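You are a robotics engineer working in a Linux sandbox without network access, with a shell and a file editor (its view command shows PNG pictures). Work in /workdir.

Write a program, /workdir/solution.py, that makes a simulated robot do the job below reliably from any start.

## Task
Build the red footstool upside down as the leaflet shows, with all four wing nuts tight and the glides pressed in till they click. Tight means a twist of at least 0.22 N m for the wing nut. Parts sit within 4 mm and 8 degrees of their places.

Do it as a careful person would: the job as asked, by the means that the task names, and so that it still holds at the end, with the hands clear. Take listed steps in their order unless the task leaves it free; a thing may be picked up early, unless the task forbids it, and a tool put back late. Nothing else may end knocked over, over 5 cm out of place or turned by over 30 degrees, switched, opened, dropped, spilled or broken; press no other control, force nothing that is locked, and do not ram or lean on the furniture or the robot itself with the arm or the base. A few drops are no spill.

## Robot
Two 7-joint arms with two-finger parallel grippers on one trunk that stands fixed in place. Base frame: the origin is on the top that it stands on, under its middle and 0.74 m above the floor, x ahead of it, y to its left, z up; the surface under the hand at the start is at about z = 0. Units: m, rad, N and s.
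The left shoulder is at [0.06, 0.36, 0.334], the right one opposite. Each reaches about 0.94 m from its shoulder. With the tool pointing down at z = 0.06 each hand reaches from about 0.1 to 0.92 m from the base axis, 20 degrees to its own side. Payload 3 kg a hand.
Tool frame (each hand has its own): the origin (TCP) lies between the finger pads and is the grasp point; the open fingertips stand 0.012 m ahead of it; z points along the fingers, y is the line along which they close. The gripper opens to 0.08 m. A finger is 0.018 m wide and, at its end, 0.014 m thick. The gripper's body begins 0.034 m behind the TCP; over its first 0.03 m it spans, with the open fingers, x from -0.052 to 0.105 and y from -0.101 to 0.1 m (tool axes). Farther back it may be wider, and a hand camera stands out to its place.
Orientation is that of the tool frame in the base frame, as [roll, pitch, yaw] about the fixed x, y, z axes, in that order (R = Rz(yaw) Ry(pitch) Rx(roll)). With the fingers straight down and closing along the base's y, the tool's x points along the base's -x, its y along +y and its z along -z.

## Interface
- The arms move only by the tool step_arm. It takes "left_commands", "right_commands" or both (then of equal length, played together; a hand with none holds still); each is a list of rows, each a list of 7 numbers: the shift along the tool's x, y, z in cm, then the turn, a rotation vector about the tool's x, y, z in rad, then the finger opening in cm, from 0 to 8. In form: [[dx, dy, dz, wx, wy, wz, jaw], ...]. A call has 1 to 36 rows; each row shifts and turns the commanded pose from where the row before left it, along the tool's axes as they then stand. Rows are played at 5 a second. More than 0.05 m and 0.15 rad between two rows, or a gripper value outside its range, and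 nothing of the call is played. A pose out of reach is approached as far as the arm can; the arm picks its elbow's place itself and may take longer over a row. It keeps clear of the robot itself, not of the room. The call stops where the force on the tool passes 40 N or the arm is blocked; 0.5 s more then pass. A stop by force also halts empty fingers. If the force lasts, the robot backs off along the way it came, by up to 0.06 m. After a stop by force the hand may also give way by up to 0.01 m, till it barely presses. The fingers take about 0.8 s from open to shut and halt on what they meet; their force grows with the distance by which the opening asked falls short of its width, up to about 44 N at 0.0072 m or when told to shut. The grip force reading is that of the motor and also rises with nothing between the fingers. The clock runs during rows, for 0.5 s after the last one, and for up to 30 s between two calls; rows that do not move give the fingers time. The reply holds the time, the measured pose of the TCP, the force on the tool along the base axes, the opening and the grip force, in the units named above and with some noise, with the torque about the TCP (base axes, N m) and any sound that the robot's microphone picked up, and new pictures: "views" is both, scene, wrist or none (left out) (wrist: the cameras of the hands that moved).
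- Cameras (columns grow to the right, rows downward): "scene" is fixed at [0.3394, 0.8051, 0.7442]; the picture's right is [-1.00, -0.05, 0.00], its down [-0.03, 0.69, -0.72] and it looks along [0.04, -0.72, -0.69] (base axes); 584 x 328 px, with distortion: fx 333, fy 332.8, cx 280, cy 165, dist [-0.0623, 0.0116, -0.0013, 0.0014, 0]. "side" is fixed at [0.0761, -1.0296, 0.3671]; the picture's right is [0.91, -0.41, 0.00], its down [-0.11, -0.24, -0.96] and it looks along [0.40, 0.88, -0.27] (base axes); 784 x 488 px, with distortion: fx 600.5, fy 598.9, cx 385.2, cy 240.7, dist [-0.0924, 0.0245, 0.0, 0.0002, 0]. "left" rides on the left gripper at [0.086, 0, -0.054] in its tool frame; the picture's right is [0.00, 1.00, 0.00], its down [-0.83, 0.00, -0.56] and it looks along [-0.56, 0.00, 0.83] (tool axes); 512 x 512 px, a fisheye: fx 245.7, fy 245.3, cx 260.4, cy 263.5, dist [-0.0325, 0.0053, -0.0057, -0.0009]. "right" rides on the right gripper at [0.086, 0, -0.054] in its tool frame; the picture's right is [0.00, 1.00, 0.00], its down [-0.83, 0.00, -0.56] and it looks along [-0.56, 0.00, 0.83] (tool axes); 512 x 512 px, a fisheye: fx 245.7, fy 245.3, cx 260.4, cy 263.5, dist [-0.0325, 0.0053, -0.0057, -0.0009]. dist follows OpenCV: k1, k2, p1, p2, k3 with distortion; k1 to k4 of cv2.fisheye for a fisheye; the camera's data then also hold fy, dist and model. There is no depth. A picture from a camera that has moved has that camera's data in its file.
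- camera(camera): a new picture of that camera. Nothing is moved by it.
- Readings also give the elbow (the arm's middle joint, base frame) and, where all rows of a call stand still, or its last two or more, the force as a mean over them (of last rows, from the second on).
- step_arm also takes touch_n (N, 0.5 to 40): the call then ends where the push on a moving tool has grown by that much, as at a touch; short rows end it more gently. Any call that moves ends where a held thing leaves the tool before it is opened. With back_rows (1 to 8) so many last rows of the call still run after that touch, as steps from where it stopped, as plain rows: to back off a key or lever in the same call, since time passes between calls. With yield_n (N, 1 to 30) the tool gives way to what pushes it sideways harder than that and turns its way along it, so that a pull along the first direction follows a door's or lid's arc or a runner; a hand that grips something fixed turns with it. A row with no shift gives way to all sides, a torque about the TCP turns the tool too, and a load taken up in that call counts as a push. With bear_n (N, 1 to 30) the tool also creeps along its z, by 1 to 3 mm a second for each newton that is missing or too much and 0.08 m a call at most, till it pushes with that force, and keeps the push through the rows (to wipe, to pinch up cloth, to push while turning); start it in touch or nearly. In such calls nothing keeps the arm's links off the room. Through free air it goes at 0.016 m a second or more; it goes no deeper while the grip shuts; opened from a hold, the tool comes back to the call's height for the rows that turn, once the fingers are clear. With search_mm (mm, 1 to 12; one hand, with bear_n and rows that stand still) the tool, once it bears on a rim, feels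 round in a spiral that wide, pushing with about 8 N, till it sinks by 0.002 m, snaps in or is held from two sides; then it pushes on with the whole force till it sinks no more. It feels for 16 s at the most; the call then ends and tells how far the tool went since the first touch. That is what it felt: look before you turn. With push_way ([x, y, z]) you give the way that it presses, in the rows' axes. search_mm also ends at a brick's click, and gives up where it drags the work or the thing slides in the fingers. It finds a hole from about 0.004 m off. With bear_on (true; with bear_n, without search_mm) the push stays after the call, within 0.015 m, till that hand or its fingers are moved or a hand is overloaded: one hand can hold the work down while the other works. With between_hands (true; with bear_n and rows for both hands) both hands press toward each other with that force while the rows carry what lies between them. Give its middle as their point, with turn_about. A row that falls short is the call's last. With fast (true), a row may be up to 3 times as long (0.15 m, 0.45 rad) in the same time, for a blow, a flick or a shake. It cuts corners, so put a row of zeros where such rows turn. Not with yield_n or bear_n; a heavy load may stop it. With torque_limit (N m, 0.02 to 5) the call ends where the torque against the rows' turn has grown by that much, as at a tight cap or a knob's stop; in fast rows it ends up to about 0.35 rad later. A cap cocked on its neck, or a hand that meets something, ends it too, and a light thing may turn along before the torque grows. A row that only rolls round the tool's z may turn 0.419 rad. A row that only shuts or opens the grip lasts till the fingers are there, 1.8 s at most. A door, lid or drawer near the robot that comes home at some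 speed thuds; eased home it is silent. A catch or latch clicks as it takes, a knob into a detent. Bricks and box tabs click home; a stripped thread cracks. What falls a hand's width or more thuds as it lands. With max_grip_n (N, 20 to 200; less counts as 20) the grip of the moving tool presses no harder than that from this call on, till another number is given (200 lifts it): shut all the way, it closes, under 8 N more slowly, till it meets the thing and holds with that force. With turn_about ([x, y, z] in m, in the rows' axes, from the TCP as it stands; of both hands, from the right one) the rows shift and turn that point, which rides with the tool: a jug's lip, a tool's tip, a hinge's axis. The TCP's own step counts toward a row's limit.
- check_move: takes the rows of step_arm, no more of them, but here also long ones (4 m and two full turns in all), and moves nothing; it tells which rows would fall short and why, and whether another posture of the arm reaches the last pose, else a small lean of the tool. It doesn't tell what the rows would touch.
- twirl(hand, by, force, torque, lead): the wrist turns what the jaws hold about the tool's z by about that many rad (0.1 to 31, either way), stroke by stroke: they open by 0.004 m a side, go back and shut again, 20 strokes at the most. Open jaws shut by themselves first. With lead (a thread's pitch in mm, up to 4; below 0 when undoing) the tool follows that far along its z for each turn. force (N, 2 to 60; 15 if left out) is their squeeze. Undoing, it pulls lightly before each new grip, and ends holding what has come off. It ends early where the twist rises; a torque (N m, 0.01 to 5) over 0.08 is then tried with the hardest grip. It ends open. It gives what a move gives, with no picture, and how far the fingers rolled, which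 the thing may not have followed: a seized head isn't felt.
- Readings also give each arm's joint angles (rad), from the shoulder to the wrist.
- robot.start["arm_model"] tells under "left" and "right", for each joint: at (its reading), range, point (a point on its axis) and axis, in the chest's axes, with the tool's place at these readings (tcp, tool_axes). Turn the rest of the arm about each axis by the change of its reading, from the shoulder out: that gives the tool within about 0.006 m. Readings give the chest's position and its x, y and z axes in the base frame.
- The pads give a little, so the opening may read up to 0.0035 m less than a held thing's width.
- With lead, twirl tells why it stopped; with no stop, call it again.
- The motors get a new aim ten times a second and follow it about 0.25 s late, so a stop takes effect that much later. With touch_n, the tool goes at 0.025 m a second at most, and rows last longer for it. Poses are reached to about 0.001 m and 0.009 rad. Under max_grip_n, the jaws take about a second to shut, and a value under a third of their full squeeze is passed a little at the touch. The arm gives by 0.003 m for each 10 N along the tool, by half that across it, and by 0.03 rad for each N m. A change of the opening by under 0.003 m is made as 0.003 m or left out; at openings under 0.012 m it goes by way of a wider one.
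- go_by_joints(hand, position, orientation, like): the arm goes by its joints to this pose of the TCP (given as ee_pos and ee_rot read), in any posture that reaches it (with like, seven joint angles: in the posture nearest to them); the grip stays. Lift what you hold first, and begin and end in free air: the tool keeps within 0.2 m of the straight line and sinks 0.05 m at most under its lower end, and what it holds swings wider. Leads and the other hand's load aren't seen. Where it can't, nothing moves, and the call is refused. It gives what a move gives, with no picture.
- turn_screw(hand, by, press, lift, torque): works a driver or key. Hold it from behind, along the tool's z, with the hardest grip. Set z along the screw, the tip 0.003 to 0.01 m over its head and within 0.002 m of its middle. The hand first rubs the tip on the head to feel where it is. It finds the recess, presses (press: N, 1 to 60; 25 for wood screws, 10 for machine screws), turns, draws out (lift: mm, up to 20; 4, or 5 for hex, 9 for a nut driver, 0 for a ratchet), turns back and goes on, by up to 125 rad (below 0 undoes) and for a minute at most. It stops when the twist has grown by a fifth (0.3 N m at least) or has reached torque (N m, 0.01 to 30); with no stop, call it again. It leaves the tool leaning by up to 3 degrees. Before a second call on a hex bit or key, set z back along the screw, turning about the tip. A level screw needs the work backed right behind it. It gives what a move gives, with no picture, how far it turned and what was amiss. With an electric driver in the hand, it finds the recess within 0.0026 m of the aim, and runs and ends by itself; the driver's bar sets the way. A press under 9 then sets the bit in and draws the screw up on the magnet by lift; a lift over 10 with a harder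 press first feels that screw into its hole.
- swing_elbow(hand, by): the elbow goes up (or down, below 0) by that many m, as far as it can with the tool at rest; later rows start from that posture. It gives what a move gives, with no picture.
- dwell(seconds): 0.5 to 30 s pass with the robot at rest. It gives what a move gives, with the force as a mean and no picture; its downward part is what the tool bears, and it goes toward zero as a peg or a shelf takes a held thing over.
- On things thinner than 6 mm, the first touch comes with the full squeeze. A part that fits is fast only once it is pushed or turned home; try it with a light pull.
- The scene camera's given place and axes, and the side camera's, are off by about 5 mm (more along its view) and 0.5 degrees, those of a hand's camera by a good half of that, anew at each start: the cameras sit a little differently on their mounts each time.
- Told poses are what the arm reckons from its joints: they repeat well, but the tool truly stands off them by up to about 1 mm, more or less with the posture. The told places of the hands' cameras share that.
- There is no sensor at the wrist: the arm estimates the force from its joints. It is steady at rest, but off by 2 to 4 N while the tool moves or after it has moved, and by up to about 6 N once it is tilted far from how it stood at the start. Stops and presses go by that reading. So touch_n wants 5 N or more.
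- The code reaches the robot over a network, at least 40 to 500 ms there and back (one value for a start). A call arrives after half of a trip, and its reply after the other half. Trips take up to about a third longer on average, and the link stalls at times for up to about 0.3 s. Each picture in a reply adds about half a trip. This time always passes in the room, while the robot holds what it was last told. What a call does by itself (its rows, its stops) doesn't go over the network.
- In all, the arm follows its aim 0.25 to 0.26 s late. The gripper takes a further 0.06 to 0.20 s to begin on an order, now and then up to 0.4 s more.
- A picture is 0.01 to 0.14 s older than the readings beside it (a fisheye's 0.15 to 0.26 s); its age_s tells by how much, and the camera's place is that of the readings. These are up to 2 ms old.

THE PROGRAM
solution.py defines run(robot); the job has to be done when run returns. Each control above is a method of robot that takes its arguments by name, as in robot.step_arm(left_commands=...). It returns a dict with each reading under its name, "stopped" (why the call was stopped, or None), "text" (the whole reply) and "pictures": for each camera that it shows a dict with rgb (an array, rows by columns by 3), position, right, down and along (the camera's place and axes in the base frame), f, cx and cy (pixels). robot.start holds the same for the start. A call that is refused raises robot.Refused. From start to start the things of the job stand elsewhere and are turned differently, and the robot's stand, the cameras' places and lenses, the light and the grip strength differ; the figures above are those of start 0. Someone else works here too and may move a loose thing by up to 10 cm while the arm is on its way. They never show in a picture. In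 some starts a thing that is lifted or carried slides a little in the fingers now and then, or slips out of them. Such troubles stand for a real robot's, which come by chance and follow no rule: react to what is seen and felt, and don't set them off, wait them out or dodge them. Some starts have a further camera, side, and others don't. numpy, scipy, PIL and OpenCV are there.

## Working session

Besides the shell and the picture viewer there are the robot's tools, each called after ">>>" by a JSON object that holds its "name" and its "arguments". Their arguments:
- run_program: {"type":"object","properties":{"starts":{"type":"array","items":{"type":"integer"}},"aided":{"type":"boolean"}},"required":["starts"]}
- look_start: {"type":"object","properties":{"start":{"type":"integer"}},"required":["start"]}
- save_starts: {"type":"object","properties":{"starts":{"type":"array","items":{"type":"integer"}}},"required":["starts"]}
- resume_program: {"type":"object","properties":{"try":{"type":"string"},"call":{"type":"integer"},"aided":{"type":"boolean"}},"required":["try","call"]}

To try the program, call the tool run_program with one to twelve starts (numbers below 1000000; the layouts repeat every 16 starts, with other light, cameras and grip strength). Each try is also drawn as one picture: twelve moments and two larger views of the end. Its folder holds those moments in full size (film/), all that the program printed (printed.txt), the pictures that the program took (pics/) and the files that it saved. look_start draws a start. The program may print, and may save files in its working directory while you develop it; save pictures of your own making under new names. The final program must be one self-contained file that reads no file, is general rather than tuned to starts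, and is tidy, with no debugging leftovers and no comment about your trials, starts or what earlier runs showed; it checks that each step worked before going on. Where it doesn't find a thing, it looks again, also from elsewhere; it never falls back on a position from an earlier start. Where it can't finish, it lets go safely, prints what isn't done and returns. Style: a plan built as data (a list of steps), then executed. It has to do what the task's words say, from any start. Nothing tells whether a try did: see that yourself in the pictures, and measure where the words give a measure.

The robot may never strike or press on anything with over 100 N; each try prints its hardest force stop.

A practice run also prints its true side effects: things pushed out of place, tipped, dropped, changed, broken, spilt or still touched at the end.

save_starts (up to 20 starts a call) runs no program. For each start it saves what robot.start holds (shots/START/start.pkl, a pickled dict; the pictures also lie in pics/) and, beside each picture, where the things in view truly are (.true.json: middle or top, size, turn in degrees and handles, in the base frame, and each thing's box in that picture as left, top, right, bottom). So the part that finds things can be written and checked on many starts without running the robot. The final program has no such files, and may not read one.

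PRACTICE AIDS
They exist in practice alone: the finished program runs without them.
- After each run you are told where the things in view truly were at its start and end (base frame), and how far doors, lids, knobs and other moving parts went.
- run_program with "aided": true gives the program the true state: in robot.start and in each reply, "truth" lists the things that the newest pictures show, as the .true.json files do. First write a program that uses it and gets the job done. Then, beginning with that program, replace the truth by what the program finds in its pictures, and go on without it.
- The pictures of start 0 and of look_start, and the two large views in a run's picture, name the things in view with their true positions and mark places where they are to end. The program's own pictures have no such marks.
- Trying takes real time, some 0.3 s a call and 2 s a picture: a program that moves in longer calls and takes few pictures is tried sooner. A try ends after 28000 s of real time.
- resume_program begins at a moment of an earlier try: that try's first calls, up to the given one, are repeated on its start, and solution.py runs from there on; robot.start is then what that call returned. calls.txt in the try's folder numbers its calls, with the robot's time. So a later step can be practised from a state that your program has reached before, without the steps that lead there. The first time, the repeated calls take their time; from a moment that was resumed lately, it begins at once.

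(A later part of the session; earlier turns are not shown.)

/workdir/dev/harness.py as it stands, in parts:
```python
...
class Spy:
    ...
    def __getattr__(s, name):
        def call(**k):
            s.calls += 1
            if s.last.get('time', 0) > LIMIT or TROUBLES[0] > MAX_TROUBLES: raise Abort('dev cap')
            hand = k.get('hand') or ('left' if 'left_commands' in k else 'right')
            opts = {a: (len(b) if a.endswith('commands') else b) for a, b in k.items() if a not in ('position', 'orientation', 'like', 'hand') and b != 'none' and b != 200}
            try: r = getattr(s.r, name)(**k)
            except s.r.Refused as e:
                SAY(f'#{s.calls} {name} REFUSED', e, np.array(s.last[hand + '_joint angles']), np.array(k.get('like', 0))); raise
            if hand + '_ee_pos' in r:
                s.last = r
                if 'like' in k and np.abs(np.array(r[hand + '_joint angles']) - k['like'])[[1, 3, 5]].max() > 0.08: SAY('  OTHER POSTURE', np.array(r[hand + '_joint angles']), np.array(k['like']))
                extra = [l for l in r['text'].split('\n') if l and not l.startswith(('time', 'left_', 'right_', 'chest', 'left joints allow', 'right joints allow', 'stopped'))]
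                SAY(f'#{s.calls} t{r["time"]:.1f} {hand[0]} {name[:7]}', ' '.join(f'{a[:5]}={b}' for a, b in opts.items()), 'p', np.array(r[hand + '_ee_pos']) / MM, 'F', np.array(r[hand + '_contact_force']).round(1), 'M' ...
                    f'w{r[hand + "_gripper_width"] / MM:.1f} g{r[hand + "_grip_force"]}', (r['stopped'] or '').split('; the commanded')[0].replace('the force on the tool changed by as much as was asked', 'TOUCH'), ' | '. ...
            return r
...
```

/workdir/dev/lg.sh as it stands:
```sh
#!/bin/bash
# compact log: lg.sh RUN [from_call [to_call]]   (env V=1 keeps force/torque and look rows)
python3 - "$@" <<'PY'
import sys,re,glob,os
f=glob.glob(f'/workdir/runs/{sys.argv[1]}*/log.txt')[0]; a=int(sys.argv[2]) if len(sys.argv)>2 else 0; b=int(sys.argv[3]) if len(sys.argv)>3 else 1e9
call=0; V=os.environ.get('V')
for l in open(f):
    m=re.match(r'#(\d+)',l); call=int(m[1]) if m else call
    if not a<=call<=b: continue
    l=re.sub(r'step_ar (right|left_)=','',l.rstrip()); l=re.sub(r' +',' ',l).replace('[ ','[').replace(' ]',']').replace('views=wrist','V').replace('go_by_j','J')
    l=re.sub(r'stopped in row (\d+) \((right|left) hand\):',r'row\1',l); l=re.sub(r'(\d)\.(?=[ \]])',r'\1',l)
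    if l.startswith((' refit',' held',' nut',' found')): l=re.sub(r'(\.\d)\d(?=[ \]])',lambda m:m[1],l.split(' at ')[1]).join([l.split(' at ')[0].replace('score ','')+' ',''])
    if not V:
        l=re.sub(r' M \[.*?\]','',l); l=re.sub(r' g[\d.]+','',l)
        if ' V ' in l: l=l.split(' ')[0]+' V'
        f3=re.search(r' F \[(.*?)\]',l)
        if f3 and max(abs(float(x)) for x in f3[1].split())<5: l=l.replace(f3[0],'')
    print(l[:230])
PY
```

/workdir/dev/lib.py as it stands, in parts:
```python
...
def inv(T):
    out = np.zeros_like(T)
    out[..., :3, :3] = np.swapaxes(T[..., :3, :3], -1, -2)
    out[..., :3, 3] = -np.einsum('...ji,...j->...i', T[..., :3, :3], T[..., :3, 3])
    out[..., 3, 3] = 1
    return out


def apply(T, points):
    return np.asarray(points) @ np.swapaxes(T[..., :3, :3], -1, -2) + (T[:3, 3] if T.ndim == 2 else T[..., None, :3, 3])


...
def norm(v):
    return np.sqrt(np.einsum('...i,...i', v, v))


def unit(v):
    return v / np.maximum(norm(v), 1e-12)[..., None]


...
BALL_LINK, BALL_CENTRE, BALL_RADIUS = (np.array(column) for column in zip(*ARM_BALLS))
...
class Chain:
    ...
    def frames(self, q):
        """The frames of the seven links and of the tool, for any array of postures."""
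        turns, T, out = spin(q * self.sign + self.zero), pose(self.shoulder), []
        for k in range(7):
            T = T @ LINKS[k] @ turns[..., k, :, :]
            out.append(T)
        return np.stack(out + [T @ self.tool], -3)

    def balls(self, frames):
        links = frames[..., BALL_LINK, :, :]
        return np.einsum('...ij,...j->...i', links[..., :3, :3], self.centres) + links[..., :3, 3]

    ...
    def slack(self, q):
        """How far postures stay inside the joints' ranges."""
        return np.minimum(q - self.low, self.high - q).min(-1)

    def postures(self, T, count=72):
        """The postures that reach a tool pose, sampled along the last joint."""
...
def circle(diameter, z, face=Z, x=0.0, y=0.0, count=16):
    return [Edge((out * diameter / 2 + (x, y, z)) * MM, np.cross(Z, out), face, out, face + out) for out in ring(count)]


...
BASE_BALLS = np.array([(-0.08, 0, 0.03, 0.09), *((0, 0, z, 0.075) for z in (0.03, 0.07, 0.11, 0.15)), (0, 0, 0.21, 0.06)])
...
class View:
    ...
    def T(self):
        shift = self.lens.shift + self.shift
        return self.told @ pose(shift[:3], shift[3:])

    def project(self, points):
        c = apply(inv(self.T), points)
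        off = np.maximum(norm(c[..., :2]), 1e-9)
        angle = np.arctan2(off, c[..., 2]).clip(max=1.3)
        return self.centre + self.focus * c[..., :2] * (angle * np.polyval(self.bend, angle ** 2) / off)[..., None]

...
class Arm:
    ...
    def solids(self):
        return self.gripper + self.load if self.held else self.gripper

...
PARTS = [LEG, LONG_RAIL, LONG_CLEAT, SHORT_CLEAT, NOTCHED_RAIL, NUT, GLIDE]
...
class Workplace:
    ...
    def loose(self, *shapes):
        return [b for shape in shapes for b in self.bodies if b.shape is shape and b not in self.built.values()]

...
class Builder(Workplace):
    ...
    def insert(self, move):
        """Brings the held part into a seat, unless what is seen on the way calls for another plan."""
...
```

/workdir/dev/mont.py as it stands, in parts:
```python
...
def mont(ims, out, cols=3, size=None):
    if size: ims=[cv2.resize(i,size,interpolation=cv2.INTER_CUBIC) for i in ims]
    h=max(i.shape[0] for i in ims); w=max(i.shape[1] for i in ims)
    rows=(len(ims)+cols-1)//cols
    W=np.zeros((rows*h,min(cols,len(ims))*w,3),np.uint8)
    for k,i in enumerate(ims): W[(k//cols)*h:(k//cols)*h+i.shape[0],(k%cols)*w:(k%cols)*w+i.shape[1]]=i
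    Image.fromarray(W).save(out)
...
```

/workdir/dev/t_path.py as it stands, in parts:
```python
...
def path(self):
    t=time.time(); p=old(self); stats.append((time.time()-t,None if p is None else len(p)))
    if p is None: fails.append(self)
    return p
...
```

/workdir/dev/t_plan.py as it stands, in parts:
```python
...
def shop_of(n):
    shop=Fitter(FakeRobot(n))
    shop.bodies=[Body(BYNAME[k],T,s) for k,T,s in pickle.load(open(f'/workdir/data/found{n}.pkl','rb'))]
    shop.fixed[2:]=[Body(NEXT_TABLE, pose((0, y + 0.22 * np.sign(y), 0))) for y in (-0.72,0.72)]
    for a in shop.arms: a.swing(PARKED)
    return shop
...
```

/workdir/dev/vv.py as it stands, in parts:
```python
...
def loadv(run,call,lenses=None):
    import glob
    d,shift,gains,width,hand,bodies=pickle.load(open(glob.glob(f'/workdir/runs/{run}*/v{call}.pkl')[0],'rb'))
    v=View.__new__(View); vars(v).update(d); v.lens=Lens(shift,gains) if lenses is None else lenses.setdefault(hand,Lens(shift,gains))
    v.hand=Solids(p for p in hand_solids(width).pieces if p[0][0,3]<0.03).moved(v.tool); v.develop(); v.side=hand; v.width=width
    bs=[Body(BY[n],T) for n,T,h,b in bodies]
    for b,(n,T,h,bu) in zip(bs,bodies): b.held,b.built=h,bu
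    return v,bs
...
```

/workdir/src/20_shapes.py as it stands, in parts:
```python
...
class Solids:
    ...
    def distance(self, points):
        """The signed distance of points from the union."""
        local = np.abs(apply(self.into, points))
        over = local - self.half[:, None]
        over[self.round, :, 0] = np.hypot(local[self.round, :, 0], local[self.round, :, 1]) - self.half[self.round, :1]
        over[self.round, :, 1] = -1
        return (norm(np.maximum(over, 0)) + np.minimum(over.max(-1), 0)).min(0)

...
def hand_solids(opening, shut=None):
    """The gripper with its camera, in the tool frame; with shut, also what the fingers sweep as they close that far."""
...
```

```bash
cd /workdir; sed -i "s/l=re.sub(r'step_ar (right|left_)=','',l.rstrip());/l=re.sub(r'step_ar (right|left_)=|\\\\|? ?stops so far.*','',l.rstrip()); l=re.sub(r'(touch=\\\\d+)\\\\.\\\\d+',r'\\\\1',l);/" dev/lg.sh; grep -n "stops so far" dev/lg.sh | cut -c1-200; sed -i "s/'left joints allow', 'right joints allow', 'stopped'/'left joints allow', 'right joints allow', 'stopped', 'stops so far'/" dev/harness.py
dev/lg.sh 037_start70 415 419; sed -n 679p runs/037_start70/log.txt | cut -c120-420;  echo; n=$(sed -n '1,119p' runs/037_start70/log.txt | grep -oE "^#[0-9]+" | tail -1 | tr -d '#'); dev/lg.sh 037_start70 $((n-6)) $n;  for p in "72 804" "95 750" "74 691" "95 1550" "95 890"; do set -- $p; n=$(sed -n "1,$2p" runs/037_start$1/log.txt | grep -oE "^#[0-9]+" | tail -1 | tr -d '#'); echo "== $1 $n"; dev/lg.sh 037_start$1 $((n-3)) $n; done
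```

```text
10:    l=re.sub(r'step_ar (right|left_)=|\|? ?stops so far.*','',l.rstrip()); l=re.sub(r'(touch=\d+)\.\d+',r'\1',l); l=re.sub(r' +',' ',l).replace('[ ','[').replace(' ]',']').replace('views=wrist','V'
#415 t951.9 r J p [69.1 186.3 77.7] w29.2
#416 V
 refit wing nut 0.87 [68.4 187.1 -0] yaw 104.0 tilt 0.0 moved [0.5 0.5 0] [-0 0 3.7]
#417 t955.3 r 8 touch=10 p [67.9 187.2 42.4] w29.2
#418 V
 refit wing nut 0.85 [68.5 187.3 -0] yaw 104.3 tilt 0.0 moved [0.1 -0.0 0] [-0 0 0.3]
#419 t958.6 r 6 touch=10 p [68.3 187.1 12.9] w29.2 row6 the force on the tool passed its limit at 40 N (the readings are from after the stop)
!! TROUBLE the right hand met something < action set_in take feel reach
29.2 g0.1 stopped in row 6 (right hand): the force on the tool passed its limit at 40 N (the readings are from after the stop) stops so far: 1, the hardest at 40 N

#46 t148.0 l 8 touch=10 p [140.1 -201.1 44.9] w40.0
#47 V
 refit long cleat 0.75 [139.9 -200.5 0.0] yaw -104.4 tilt 0.0 moved [-0.3 -0.0 0.0] [-0 0 0.0]
#48 t151.1 l 6 touch=10 p [140.5 -199.8 15.2] w40.0
#49 t152.1 l 1 p [140.6 -199.7 15.1] w23.2
#50 t153.8 l 5 touch=10 p [153.7 -183.4 19.4] w23.2
#51 t155.2 l 4 p [152.7 -183 81.1] w8.0
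#52 t155.7 l 1 p [153.8 -183.1 79.3] w0.0 row1 the held thing left the tool
!! TROUBLE the long cleat slipped out of the fingers < rise reach move play check_hold
-- review [153.8 -183.1 79.3]
== 72 513
#510 t1175.8 r J p [220.8 229.7 77.8] w29.5 head pan, tilt: [-0.054, 1.143]
#511 V
 refit wing nut 0.75 [220.6 228.6 -0] yaw -36.2 tilt 0.0 moved [0.7 -1.6 0] [0 -0 -0.3]
#512 t1179.5 r 8 touch=10 p [220.4 228.9 43] w29.5 head pan, tilt: [-0.054, 1.143]
#513 V
 refit wing nut 0.00 [220.5 228.6 -0] yaw -36.2 tilt 0.0 moved [-0.0 -0.0 0] [0 -0 -0.0]
!! TROUBLE the wing nut is not where it was < carry_out action set_in take see
== 95 492
#489 t1187.3 r J p [214.2 319.4 79.6] w29.6
#490 V
 refit wing nut 0.81 [215.2 319.4 0] yaw 47.3 tilt 0.0 moved [0.6 -0.4 -0] [0 -0 1.2]
#491 t1190.8 r 8 touch=10 p [215.3 319.5 44.8] w29.6
#492 V
 refit wing nut 0.00 [215.2 319.4 0] yaw 47.3 tilt 0.0 moved [-0 -0 -0] [0 -0 0]
!! TROUBLE the wing nut is not where it was < carry_out action set_in take see
== 74 439
#436 t1090.0 l J p [501.5 -22 350.6] w29.9
#437 t1092.9 l J p [383.6 252.6 259.1] w29.9
#438 t1095.3 l J p [161.3 49 78.3] w29.9
#439 V
 refit wing nut 0.00 [161.9 49.4 -0] yaw 67.2 tilt 0.0 moved [0 0 0] [0 -0 0]
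!! TROUBLE the wing nut is not where it was < carry_out action set_in take see
-- review [162.1 48.8 78.2]
== 95 1040
#1037 t2372.1 r 7 touch=8 p [365.4 -220.2 245.8] w22.3
#1038 t2373.2 r 1 p [365.4 -220.2 245.8] w31.3
#1039 t2374.3 r 2 p [365.5 -220.3 276.6] w31.3
#1040 V
 top True at [288.34 -116.24 0] moved [0 0 0] 0.0
 refit leg 0.75 [364.6 -222.5 54.1] yaw 90.3 tilt 0.1 moved [0.5 -0.2 0.1] [0.0 0.1 -0]
!! TROUBLE the glide is not to be seen in its place < carry_out action set_in insert see_seated
-- review [365.4 -220.5 276.5]
== 95 589
#586 V
 refit wing nut 0.89 [75.8 -59.8 0.0] yaw 90.0 tilt 0.0 moved [0.1 -0.3 0] [0 0 -0.5]
#587 t1407.9 l 7 touch=11 p [75.7 -59.1 18.7] w31.3
#588 t1409.0 l 1 p [75.7 -59 18.6] w13.7
#589 t1410.4 l 5 p [75.4 -59.1 69.4] w0.0 row4 the held thing left the tool
!! TROUBLE the wing nut slipped out of the fingers < rise reach move play check_hold
```

```bash
cd /workdir; cat dev/ck.py; cat dev/ed.py; sed -n 1,60p dev/maps.py; cd dev; OMP_NUM_THREADS=1 python3 vv.py 037_start95 0.8 1 1040:256:330:200; cp ../pics/tmp.png ../pics/tmp1.png; OMP_NUM_THREADS=1 python3 vv.py 037_start76 1 1 $(cd ..; for l in 154 199; do sed -n "1,${l}p" runs/037_start76/log.txt | grep -oE "^#[0-9]+" | tail -1 | tr -d '#'; done) ; cd ..; dev/lg.sh 037_start76 60 72
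```

```text
import sys; sys.path.insert(0,'/workdir/dev')
from dv import *
import glob
SHAPES = {k: v for k, v in vars(lib).items() if isinstance(v, Shape)}
SHAPES.update({f'{k}{i}': s for k, v in list(vars(lib).items()) if k.endswith('_SEATS') for i, s in enumerate(v)})
def ck(run,name):
    class U(pickle.Unpickler):
        def persistent_load(s, k): return None if k == 'robot' else vars(lib)[k[6:]] if k.startswith('class ') else SHAPES[k]
    calls,shop,extra=U(open(glob.glob(f'/workdir/runs/{run}*/{name}.pkl')[0],'rb')).load()
    for a in shop.arms: vars(a).setdefault('trail', []); a.chain=Chain(pickle.load(open('/workdir/shots/0/start.pkl','rb')),a.hand)
    return shop
def sub(path, old, new, count=1):
    path = '/workdir/' + path
    s = open(path).read()
    assert s.count(old) >= 1, (path, old)
    open(path, 'w').write(s.replace(old, new, count))
def span(path, first, last, new):
    """replace from the start of `first` up to (not including) `last` (None: the end)"""
    path = '/workdir/' + path
    s = open(path).read(); a = s.index(first); b = len(s) if last is None else s.index(last, a + 1)
    open(path, 'w').write(s[:a] + new + s[b:])
import sys; sys.path.insert(0,'/workdir/dev')
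from t_plan import *
def chart(shop,title='',S=340,extra=()):
    im=np.full((int(0.85*S),int(1.4*S),3),235,np.uint8)
    px=lambda p: np.int32(np.stack([(0.7-p[...,1])*S,(0.72-p[...,0])*S],-1))
    for y in (0.36,-0.36): cv2.circle(im,tuple(px(np.array([0.06,y])).tolist()),int(0.07*S),(90,90,90),-1)
    col={'red':(200,40,40),'wood':(190,140,70),'brass':(0,130,0),'white':(40,40,220),None:(90,90,90)}
    for b in shop.things:
        c=apply(b.T,b.shape.cloud); c=c[c[:,2]<0.25]
        for p in px(c): cv2.circle(im,tuple(p.tolist()),1,(150,150,150) if b.shape in (PLATE,BAR,LEAFLET) else (120,60,0) if b.shape is LEG else (220,160,0) if b.shape in (LONG_CLEAT,SHORT_CLEAT) else col[b.shape.colour],-1)
    for c,k in extra:
        for p in px(c): cv2.circle(im,tuple(p.tolist()),1,k,-1)
    cv2.putText(im,title,(3,16),0,0.6,(0,0,0)); return im
if __name__=='__main__':
    mont([chart(shop_of(int(n)),n,S=440) for n in sys.argv[1:]],"/workdir/pics/tmp.png",3)
#60 t213.1 r J p [49.7 -230.3 509.4] w39.5
#61 t215.3 r J p [-27.8 -217.6 144.6] w39.5
#62 t216.9 r J p [-13 -198.8 81.1] w39.5
#63 V
 refit short cleat 0.97 [9.7 -220.2 0.0] yaw -41.8 tilt 0.0 moved [-0.6 -0.4 0.0] [0 -0 0.0]
#64 t220.6 r 8 touch=12 p [-14.2 -199 45.9] w39.5
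#65 V
 refit short cleat 0.92 [9.8 -220.5 0.0] yaw -41.8 tilt 0.0 moved [0.2 -0.1 0] [-0 0 -0]
#66 t223.8 r 6 touch=12 p [-14.2 -198.5 16.3] w39.5
#67 t225.1 r 1 p [-14.1 -198.6 16.3] w23.5
#68 t226.9 r 5 p [-12.9 -198.6 80.8] F [7.6 1.6 -6.3] w23.8
#69 t227.9 r 1 p [-13.9 -198.4 81.4] F [7.7 1.7 -6.4] w24.0
#70 V
 held short cleat 0.21 [11.1 -220.1 66.7] yaw -39.6 tilt 1.6 moved [1.2 -0.5 0.2] [0.5 0.4 -2.7]
 SLID [1.25 -0.5 0.23] [0.53 0.44 -2.7] score 0.31
 UNSURE held 0.31
#71 t234.2 r 17 touch=8 p [-15.8 -199.9 17.7] w23.5 row17 TOUCH
#72 t235.9 r 1 p [-15.8 -200 17.7] w32.5
```

View /workdir/pics/tmp1.png

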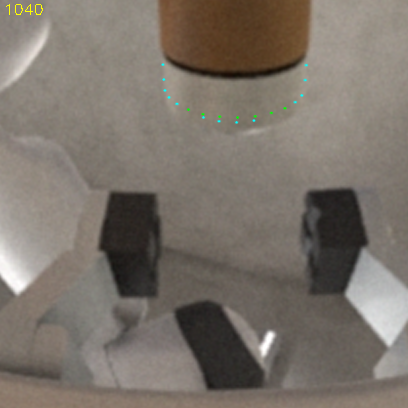

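View /workdir/pics/tmp.png

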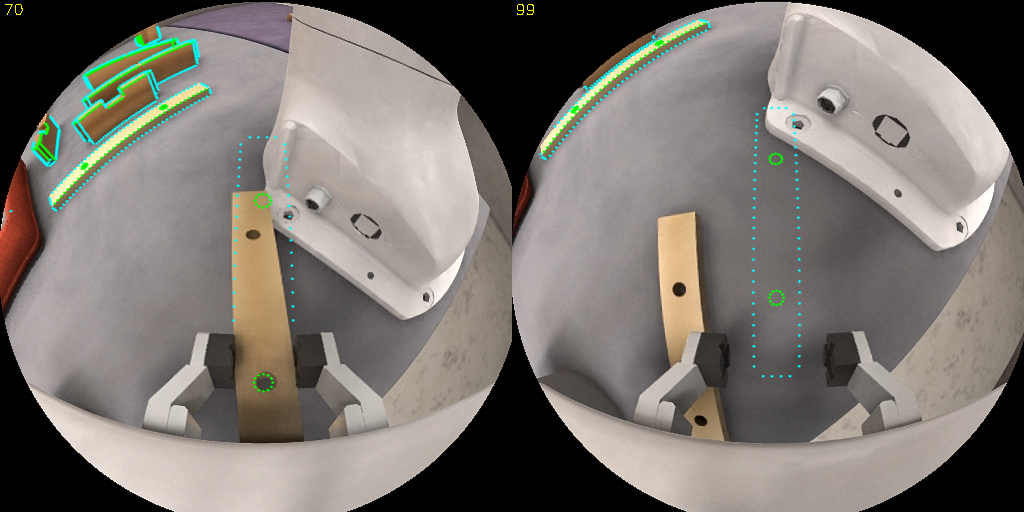

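```bash
cd /workdir/dev; export OMP_NUM_THREADS=1; cat > /tmp/t.py <<'EOF'
import sys; sys.path.insert(0,'/workdir/dev')
from vv import *
from t_plan import shop_of
shop=shop_of(12); ch=shop.arms[0].chain
from scipy.optimize import least_squares
for call in (158,162,189,193):
    v,bs=loadv('037_start76',call); n=len(BALL_RADIUS)-3; B=v.balls[:n,:3]
    qs=ch.postures(v.tool,200); q=qs[np.argmin([norm(ch.balls(ch.frames(q))[:n]-B).sum() for q in qs])]
    q=least_squares(lambda q:(ch.balls(ch.frames(q))[:n]-B).ravel(),q).x
    h=next(b for b in bs if b.held); d=h.shape.solids.distance(apply(inv(h.T),B))-BALL_RADIUS[:n]
    print(call,q.round(2),'slack',ch.slack(q).round(2),'rail-ball',d[:6].round(3),B[:3].round(3).tolist())
    hd=hand_solids(0.016).distance(apply(inv(v.tool),B[:12]))-BALL_RADIUS[:12]; print('   hand',hd.round(3))
for n in range(16):
    shop=shop_of(n)
    for b in shop.loose(*PARTS):
        c=apply(b.T,b.shape.cloud)
        for a in shop.arms:
            o=(c-a.chain.shoulder)[:,:2]; k=norm(o).argmin()
            if norm(o[k])<0.11: print(n,b.shape.name,a.hand,(o[k]*1000).round(),round(norm(o[k])*1000))
EOF
python3 /tmp/t.py; grep -n "def hand_solids" -A22 ../src/20_shapes.py; dev=1; cd ..; V=1 dev/lg.sh 037_start70 49 52
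```

```text
158 [ 0.07  0.3   0.02  2.64 -0.04  1.76  0.01] slack 0.39 rail-ball [0.077 0.039 0.028 0.033 0.083 0.065] [[0.065, 0.43, 0.334], [0.063, 0.41, 0.274], [0.061, 0.375, 0.209]]
   hand [0.131 0.09  0.053 0.083 0.132 0.122 0.144 0.177 0.216 0.258 0.27  0.286]
162 [ 0.08  0.32  0.02  2.64 -0.07  1.77  0.03] slack 0.4 rail-ball [0.076 0.039 0.029 0.034 0.088 0.067] [[0.066, 0.43, 0.334], [0.064, 0.41, 0.274], [0.061, 0.375, 0.209]]
   hand [0.133 0.091 0.052 0.083 0.134 0.124 0.145 0.178 0.216 0.258 0.27  0.285]
189 [ 0.06  0.3   0.02  2.64 -0.04  1.77  0.01] slack 0.39 rail-ball [0.077 0.04  0.028 0.033 0.082 0.065] [[0.064, 0.43, 0.334], [0.063, 0.41, 0.274], [0.061, 0.375, 0.209]]
   hand [0.132 0.09  0.052 0.083 0.131 0.123 0.143 0.177 0.215 0.257 0.269 0.285]
193 [ 0.07  0.3   0.03  2.65 -0.06  1.77  0.03] slack 0.39 rail-ball [0.076 0.039 0.028 0.033 0.084 0.065] [[0.065, 0.43, 0.334], [0.063, 0.41, 0.274], [0.061, 0.375, 0.209]]
   hand [0.131 0.089 0.051 0.081 0.13  0.122 0.142 0.176 0.215 0.257 0.269 0.285]
1 leg left [105.   1.] 105
1 short cleat right [74. -8.] 74
2 short cleat right [103.  25.] 106
3 long cleat right [ 77. -60.] 97
6 long cleat right [40. 50.] 64
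6 wing nut left [ 97. -46.] 107
9 long cleat right [ 36. -67.] 76
9 short cleat right [33. 98.] 104
12 short cleat right [ 4. 76.] 76
13 short cleat right [ 59. -41.] 72
224:def hand_solids(opening, shut=None):
225-    """The gripper with its camera, in the tool frame; with shut, also what the fingers sweep as they close that far."""
226-    inner, outer = (opening if shut is None else shut) / MM / 2, opening / MM / 2
227-    camera = at(91, 0, -63) @ turned(Y, -34 * DEG)
228-    pieces = [box(47, 206, (-108, -34)), box(64, 120, (-108, -62)), box((-53, -20), 30, (-78, -41)),
229-              box(28, 28, 25, camera), box(60, 12, 10, at(55, 0, -82) @ turned(Y, -22 * DEG)), rod(90, (-160, -104))]
230-    for s in (-1, 1):
231-        pieces += [box(18, (s * inner, s * (outer + 14.5)), (-2, 12)),
232-                   box(20, (s * inner, s * (outer + 20)), (-15, -2)),
233-                   box(22, (s * inner, s * (outer + 27)), (-36, -15))]
234-    return Solids(pieces)
#49 t152.1 l 1 p [140.6 -199.7 15.1] F [0.4 0 2.1] M [0.17 0.01 -0.15] w23.2 g27.5
#50 t153.8 l 5 touch=10 p [153.7 -183.4 19.4] F [0 -0.7 -0.4] M [0.18 0.03 -0.15] w23.2 g28.1
#51 t155.2 l 4 p [152.7 -183 81.1] F [-0.8 0 -0.5] M [-0.04 -0.07 -0.05] w8.0 g0.1
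#52 t155.7 l 1 p [153.8 -183.1 79.3] F [0.8 -0.7 -1.4] M [0.24 0.13 -0.02] w0.0 g22.2 row1 the held thing left the tool
!! TROUBLE the long cleat slipped out of the fingers < rise reach move play check_hold
-- review [153.8 -183.1 79.3]
```

```bash
cd /workdir/dev; export OMP_NUM_THREADS=1; cat > /tmp/t.py <<'EOF'
import sys; sys.path.insert(0,'/workdir/dev')
from vv import *
ims=[]
for call in (158,162):
    v,bs=loadv('037_start76',call); im=cv2.resize(((v.rgb/255.)**0.6*255).astype(np.uint8),None,fx=1.4,fy=1.4)
    for x,y,z,r in list(v.balls[:6])+list(np.array(BASE_BALLS)+(0.06,0.36,0,0)):
        c=np.array([x,y,z]); e=v.T[:3,3]; d=unit(c-e); u=unit(np.cross(d,Z)); w=np.cross(d,u); L=norm(c-e); a=np.arcsin(r/L)
        for t in np.linspace(0,6.28,60):
            p=v.project(e+np.cos(a)*d+np.sin(a)*(np.cos(t)*u+np.sin(t)*w)); cv2.circle(im,tuple((p*1.4).astype(int).tolist()),1,(255,0,0),-1)
    ims.append(im); print(v.T[:3,3].round(3))
mont(ims,'/workdir/pics/tmp.png',2)
EOF
python3 /tmp/t.py; cd ..; for c in "161 161" "192 192" ; do V=1 dev/lg.sh 037_start76 $c; done; grep -n "met something" -B3 runs/037_start76/log.txt | grep "^[0-9]*-#" | cut -c1-150 | tail -9
```

```text
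[0.242 0.351 0.251]
[0.243 0.351 0.248]
#161 t499.0 l 14 touch=17 p [182.6 363.6 161.3] F [3.5 22.8 -4] M [0.66 -0.48 -0.9] w16.0 g35.0 row3 TOUCH
!! TROUBLE the left hand met something < _loosen loosen rake feel reach
#192 t587.2 l 14 touch=17 p [181.2 359.7 163.7] F [0.5 8.1 -4.8] M [0.06 -0.39 -0.27] w15.8 g35.0 row2 TOUCH
!! TROUBLE the left hand met something < _loosen loosen rake feel reach
394-#224 t679.6 l step_ar left_=1 p [181.7 356.6 164.7] F [ 1.6  6.4 -0.3] M [ 0.21 -0.37 -0.41] w15.8 g35.1  
395-#225 t680.6 l step_ar left_=1 p [181.7 355.4 164.7] F [ 0.7  8.5 -3.4] M [ 0.36 -0.32 -0.66] w15.8 g34.5  
396-#226 t681.8 l step_ar left_=14 touch=17.07074705014622 p [181.6 361.5 161.3] F [ 0.3 10.3 -7.1] M [ 0.16 -0.38 -0.45] w16.0 g34.9 stopped in row 3
448-#259 t777.7 l step_ar left_=1 p [181.8 357.1 163.8] F [-1.6  7.8 -4.9] M [ 0.46 -0.31 -0.46] w15.8 g34.9  
449-#260 t778.6 l step_ar left_=1 p [181.8 355.5 164. ] F [-3.1 11.7 -8.1] M [ 0.48 -0.32 -0.58] w15.8 g35.3  
450-#261 t779.9 l step_ar left_=14 touch=17.059719553591222 p [182.8 361.9 162.4] F [ 2.4 14.8 -5. ] M [ 0.42 -0.39 -0.66] w16.0 g35.2 stopped in row 
500-#292 t872.4 l step_ar left_=1 p [180.6 357.2 164. ] F [-0.6  5.4 -1.3] M [ 0.37 -0.07 -0.01] w15.8 g34.8  
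501-#293 t873.3 l step_ar left_=1 p [180.5 356.5 164.1] F [-3.4  9.2 -5.2] M [ 0.42 -0.31 -0.19] w15.8 g35.4  
502-#294 t874.7 l step_ar left_=14 touch=16.989639859410563 p [181.9 363.4 161.5] F [ 3.5 18.1 -3.3] M [ 0.6  -0.47 -1.05] w16.0 g34.6 stopped in row 
```

View /workdir/pics/tmp.png

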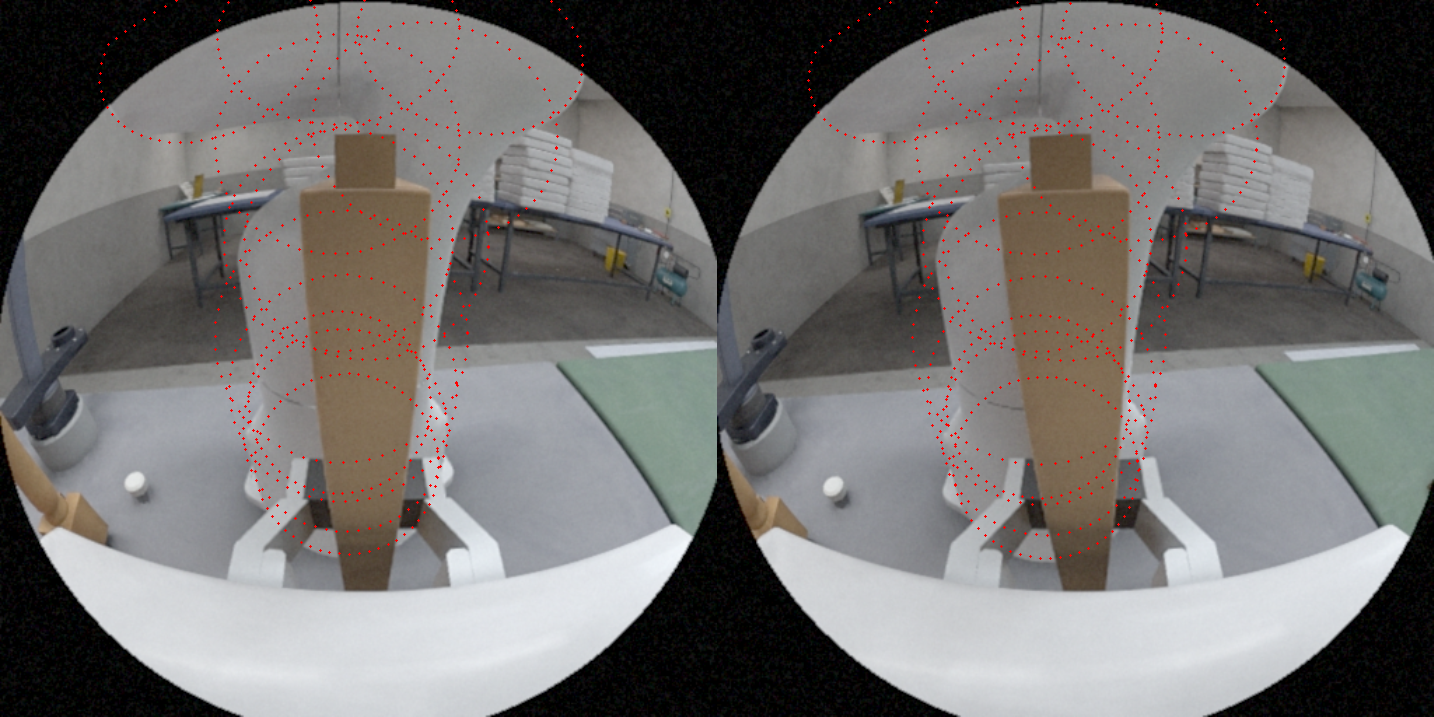

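```bash
cd /workdir/dev; export OMP_NUM_THREADS=1; cat > /tmp/t.py <<'EOF'
import sys; sys.path.insert(0,'/workdir/dev')
from t_plan import *
ch=shop_of(12).arms[0].chain; q=np.array([ 0.08,0.32,0.02,2.64,-0.07,1.77,0.03]); F=ch.frames(q); tool=F[7]
ax=F[:7,:3,2]*ch.sign[:,None]; J=np.concatenate([np.cross(ax,tool[:3,3]-F[:7,:3,3]),ax],-1)
print(tool[:3,3], np.linalg.svd(J)[1])
P=np.linalg.pinv(J); print('per Nm of joint torque',P.round(1))
r=np.array([-0.028,0.008,0.087]); f=np.array([0,-4.2,0]); w=np.r_[f,np.cross(r,f)]; t=J@w; print(t); t[0]=0; print(P@t)
EOF
python3 /tmp/t.py; cd ..; grep -n "rake" runs/036_start*/log.txt | grep -v None | cut -c1-190 | head -20
```

```text
[0.181 0.362 0.161] [1.783 1.696 1.065 0.286 0.273 0.217]
per Nm of joint torque [[-0.1  1.4 -0.2 -3.1 -0.3  1.7 -0.2]
 [-1.2 -0.2 -1.5  0.3 -2.7 -0.2 -1. ]
 [ 0.  -3.4  0.1  0.8  0.1  2.6 -0.2]
 [ 0.1  0.1 -0.1 -0.1  0.   0.1  1. ]
 [-0.   0.8  0.  -0.4 -0.   0.6 -0.1]
 [-0.3  0.  -0.3 -0.   0.4  0.  -0. ]]
[ 0.391 -0.029  0.484 -0.152  0.963  0.008  0.358]
[ 0.035 -3.723 -0.005  0.314  0.001  0.245]
runs/036_start51/log.txt:109:-- rake long rail: r11.6 x-15 z41 p-40 w16 d4 from [ 490. -377.    0.] SPOT tilt90 to [462.  -9.  93.] (5.8s) [38.32 -0.06  0.  ] result [520.96 103.2   27.11]
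runs/036_start51/log.txt:120:!! TROUBLE the long rail is not where it was < _loosen loosen rake take see
runs/036_start51/log.txt:136:-- rake long rail: r11.9 x-15 z41 p-40 w16 d4 from [ 490. -376.   -0.] SPOT tilt90 to [462.  -9.  93.] (7.0s) [38.32 -0.06  0.  ] result [520.96 103.2   27.11]
runs/036_start51/log.txt:143:!! TROUBLE the long rail is not where it was < _loosen loosen rake take see
runs/036_start51/log.txt:160:-- rake long rail: r11.7 x-15 z41 p-40 w16 d4 from [ 490. -376.   -0.] SPOT tilt90 to [462.  -9.  93.] (5.9s) [38.32 -0.06  0.  ] result [520.96 103.2   27.11]
runs/036_start51/log.txt:168:!! TROUBLE the long rail is not where it was < _loosen loosen rake take see
runs/036_start51/log.txt:184:-- rake long rail: r11.9 x-15 z41 p-40 w16 d4 from [ 490. -376.   -0.] SPOT tilt90 to [462.  -9.  93.] (5.7s) [38.32 -0.06  0.  ] result [520.96 103.2   27.11]
runs/036_start51/log.txt:229:-- rake long rail: r12.9 x-22 z41 p-20 w16 d4 from [ 338. -493.   -0.] SPOT tilt90 to [   5. -230.   93.] (5.8s) [11.9  48.56  0.  ] result [  56.51 -191.78   -0
runs/036_start51/log.txt:288:-- rake long rail: l11.7 x-35 z41 p30 w16 d4 from [ 301. -340.   -0.] SPOT tilt90 to [  22. -249.   94.] (21.9s) [26.92 42.14  0.  ] result [  80.94 -156.62   -0
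runs/036_start54/log.txt:126:-- rake long rail: r10.8 x-3 z50 p-20 w16 d4 from [ 515. -244.   -0.] SPOT tilt90 to [133. 328.  94.] (12.7s) [  0.61 -75.     0.  ] result [157.99 225.83   0.01
runs/036_start54/log.txt:147:!! TROUBLE the right hand fell short < <lambda> _loosen loosen rake reach
runs/036_start54/log.txt:220:-- rake long rail: r11.4 x0 z41 p-20 w16 d4 from [ 570. -326.    0.] SPOT tilt90 to [159. 330.  94.] (13.4s) [-105.53 -109.9     0.  ] result [ 60.5  192.98   0.
runs/036_start54/log.txt:271:-- rake long rail: r10.6 x0 z41 p30 w16 d4 from [ 599. -301.    0.] SPOT tilt90 to [157. 331.  94.] (13.1s) [ -98.25 -116.44    0.  ] result [ 67.1  187.39   0. 
runs/036_start54/log.txt:292:!! TROUBLE the right hand met something < _loosen loosen rake feel reach
runs/036_start54/log.txt:981:!! TROUBLE the wing nut cannot be raked out < set_in <lambda> _loosen loosen rake
runs/036_start54/log.txt:1014:!! TROUBLE the wing nut cannot be raked out < set_in <lambda> _loosen loosen rake
runs/036_start54/log.txt:1045:!! TROUBLE the wing nut cannot be raked out < set_in <lambda> _loosen loosen rake
runs/036_start54/log.txt:1065:!! TROUBLE the wing nut cannot be raked out < set_in <lambda> _loosen loosen rake
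runs/036_start54/log.txt:1085:!! TROUBLE the wing nut cannot be raked out < set_in <lambda> _loosen loosen rake
runs/036_start54/log.txt:1105:!! TROUBLE the wing nut cannot be raked out < set_in <lambda> _loosen loosen rake
```

```bash
cd /workdir; for l in 147 292; do n=$(sed -n "1,${l}p" runs/036_start54/log.txt | grep -oE "^#[0-9]+" | tail -1 | tr -d '#'); V=1 dev/lg.sh 036_start54 $((n-4)) $((n+1)) | cut -c1-170; done; for p in "70 159" "72 163" "95 141" "74 122"; do set -- $p; n=$(sed -n "1,$2p" runs/037_start$1/log.txt | grep -oE "^#[0-9]+" | tail -1 | tr -d '#'); echo "== $1"; V=1 dev/lg.sh 037_start$1 $((n-6)) $((n)) | grep -v "^--" | cut -c1-150; done
```

```text
#74 t207.8 r J p [361.3 200.2 281.2] F [-2.6 -1.4 -3] M [0.17 -0.32 0.14] w15.4 g45.0
#75 t210.3 r J p [192.2 324.3 166.9] F [15.3 -7.6 -2.6] M [-0.51 -0.12 0.9] w18.0 g45.1
#76 t211.7 r 2 V p [192.2 324.6 167.2] F [15.2 -7.4 -2.2] M [-0.48 -0.12 0.86] w18.0 g45.3
 held long rail 0.14 [142.8 323.5 159.1] yaw 31.7 tilt 87.9 moved [-1.8 -0.3 0.9] [-0.6 -1.2 -1.7]
#77 t213.5 r 1 p [189.2 327.9 170.5] F [24.1 -3.7 0] M [-0.29 -0.12 0.7] w18.5 g45.6
#78 t214.6 r 1 p [187.5 328.4 172] F [30.5 3.6 5.7] M [-0.28 -0.25 0.75] w18.5 g45.2
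!! TROUBLE the right hand fell short < <lambda> _loosen loosen rake reach
#79 t215.8 r 2 V p [187.4 328.1 172.1] F [30.3 2.8 6.8] M [-0.28 -0.23 0.73] w18.5 g45.2
 held long rail 0.15 [138.6 328.6 167.3] yaw 99.9 tilt 90.7 moved [-0.2 -0.0 -0.4] [-0.1 0.8 -4.3]
 SLID [-0.26 -0.09 -0.42] [-0.15 0.89 -4.32] score 0.25
-- review [187.5 328.4 172]
#158 t457.1 r J p [189.8 304.4 163.9] F [2.5 2.2 -1.4] M [0.06 -0.08 0.35] w15.6 g44.8
#159 t458.4 r 2 V p [189.8 304.4 163.9] F [2.6 2.3 -1.4] M [0.06 -0.09 0.34] w15.6 g44.8
 held long rail 0.93 [158.2 331.0 164.1] yaw 159.0 tilt 90.1 moved [-0.0 0.1 0.0] [0.1 0.1 -0.0]
#160 t459.7 r 1 p [189.7 305.1 164] F [3.4 2.2 -3.2] M [0.08 0.1 0.32] w15.6 g45.2
#161 t460.8 r 1 p [190.1 305.7 163.4] F [3.5 3.8 -4.3] M [0.19 0.18 0.25] w15.6 g45.1
#162 t464.3 r 14 touch=10 p [190.3 306.1 112] F [0.8 1.4 -4.3] M [0.26 0.2 0.16] w15.6 g44.9 row13 TOUCH
!! TROUBLE the right hand met something < _loosen loosen rake feel reach
#163 t466.0 r 4 p [188.8 304.7 162.7] F [1.5 2.6 -5.1] M [-0.06 -0.03 0.26] w15.6 g44.5
== 70
#71 t222.8 l J p [184.4 311.1 176.1] F [1.6 1 2.5] M [-0.37 -0.39 0.17] w23.2 g27.7
#72 t223.8 l 2 V p [184.4 311.1 176] F [1.4 0.8 2.6] M [-0.36 -0.4 0.14] w23.2 g27.8
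 held long cleat 0.66 [173.8 320 187.5] yaw -98.6 tilt 89.9 moved [-0.9 0.1 -0.4] [0.0 -0.1 0.0]
#73 t225.1 l 1 p [183.2 311.8 176.5] F [0.9 1.7 1.9] M [-0.27 -0.37 0.03] w23.2 g28.1
#74 t228.5 l 14 touch=14 p [183 311.7 111.2] F [0.4 0.3 2.1] M [-0.31 -0.2 0.1] w23.2 g28.0
#75 t235.2 l 30 touch=20 p [88.9 195.1 110.3] F [-0.3 -0.2 2.5] M [-0.25 -0.23 -0.02] w23.2 g28.1
#76 t236.0 l 1 p [91.3 197.6 110.1] F [-0.2 -0.5 2.8] M [-0.3 -0.27 -0.07] w23.2 g27.6
#77 t237.7 l 5 p [91.4 198.4 176] F [0.5 -0.6 3.4] M [-0.21 -0.33 -0.13] w23.2 g28.1
== 72
#78 t236.5 l 2 V p [178.8 314.5 213.9] F [-1.9 0.3 -1.4] M [0.01 0 -0.04] w23.2 g34.1 head pan, tilt: [-0.054, 1.143]
 held long cleat 0.70 [166.7 323.2 184.6] yaw -127.6 tilt 90.0 moved [-2.1 0.0 1.0] [-0.1 0.1 -0.1]
 SLID [-2.15 0.03 1.06] [-0.17 0.11 -0.11] score 0.80
#79 t237.9 l 1 p [177.6 314.6 217.1] F [-1.7 -0.5 -1.6] M [-0.01 0.04 -0.1] w23.2 g34.4 head pan, tilt: [-0.054, 1.143]
#80 t241.5 l 14 touch=13 p [177.2 314.7 151.1] F [-2.9 -0.4 0.8] M [-0.02 -0.2 -0.03] w23.2 g34.0 head pan, tilt: [-0.054, 1.143]
#81 t245.6 l 16 touch=20 p [220.7 376.3 150.4] F [-3.2 0.6 -1] M [-0.22 -0.1 0.01] w23.2 g33.7 head pan, tilt: [-0.054, 1.143]
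#82 t246.6 l 1 p [218.5 373.2 150.3] F [-3.2 0.7 -1.5] M [-0.14 0.03 -0.07] w23.2 g34.3 head pan, tilt: [-0.054, 1.143]
#83 t248.1 l 4 p [217.8 373 212.9] F [-1.7 -0.6 -1.7] M [-0.07 -0.16 -0.19] w23.2 g34.1 head pan, tilt: [-0.054, 1.143]
#84 t249.0 l 1 p [219.6 372.8 214.1] F [-1.7 -1.2 -1.4] M [0.02 -0.17 -0.34] w23.2 g34.0 head pan, tilt: [-0.054, 1.143]
== 95
#73 t238.8 r 2 V p [159.7 -258.4 218] F [-0.4 3.1 -1.3] M [-0.46 0.03 -0.08] w23.1 g29.1
 held short cleat 0.68 [148.7 -268.4 152.2] yaw -135.4 tilt 90.2 moved [-0.0 0 -0.1] [-0 0.2 -0.2]
#74 t240.0 r 1 p [159.6 -258.4 218.8] F [-0.5 2.9 -2.1] M [-0.35 0.11 -0.03] w23.1 g28.9
#75 t243.5 r 14 touch=14 p [159.9 -258.8 153.1] F [-2.4 3.6 -2.2] M [-0.47 -0.1 0.2] w23.1 g28.9
#76 t248.7 r 22 touch=20 p [87.4 -180.8 153.2] F [-0.5 2 -2.5] M [-0.48 0.08 0.05] w23.1 g29.0
#77 t249.5 r 1 p [90.4 -183.6 153.2] F [-2.4 3.7 -2.4] M [-0.44 -0.17 0.17] w23.1 g28.7
#78 t251.2 r 5 p [90.3 -184.8 218.8] F [-1.6 2.2 -3.3] M [-0.54 -0.08 0.03] w23.1 g29.3
#79 t252.1 r 1 p [89.7 -183.7 217.5] F [-1.6 1.7 -2.7] M [-0.27 -0.01 0.14] w23.1 g28.2
== 74
#59 t171.2 r J p [189.5 -191.2 283.1] F [4.2 -3.5 -1.3] M [-0.19 -0.34 -0.39] w23.3 g23.5
#60 t172.5 r 2 V p [189.5 -191.1 283.1] F [4.1 -3.5 -1.4] M [-0.2 -0.32 -0.39] w23.3 g22.7
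 held long cleat 0.89 [174.6 -191.8 187.5] yaw -150.3 tilt 90.6 moved [-0.3 0.2 -0.3] [0.0 0.0 -0.2]
#61 t173.8 r 1 p [188.6 -191.9 283.2] F [3.2 -3.2 -1.8] M [-0.13 -0.31 -0.32] w23.3 g23.2
#62 t177.6 r 14 touch=16 p [189 -192.1 218.1] F [2.5 -2.8 0.3] M [-0.16 -0.5 -0.21] w23.3 g22.8
#63 t184.5 r 30 touch=20 p [201.8 -335.4 217.1] F [2.2 -1.9 -2.3] M [-0.09 -0.17 -0.24] w23.3 g23.1
#64 t185.5 r 1 p [202.3 -331.4 217.2] F [2.4 -3.8 -1.4] M [-0.04 -0.26 -0.4] w23.3 g23.2
#65 t187.4 r 5 p [201.5 -331.7 282.8] F [0.8 -2.6 -1.4] M [-0.16 -0.1 -0.22] w23.3 g22.4
```

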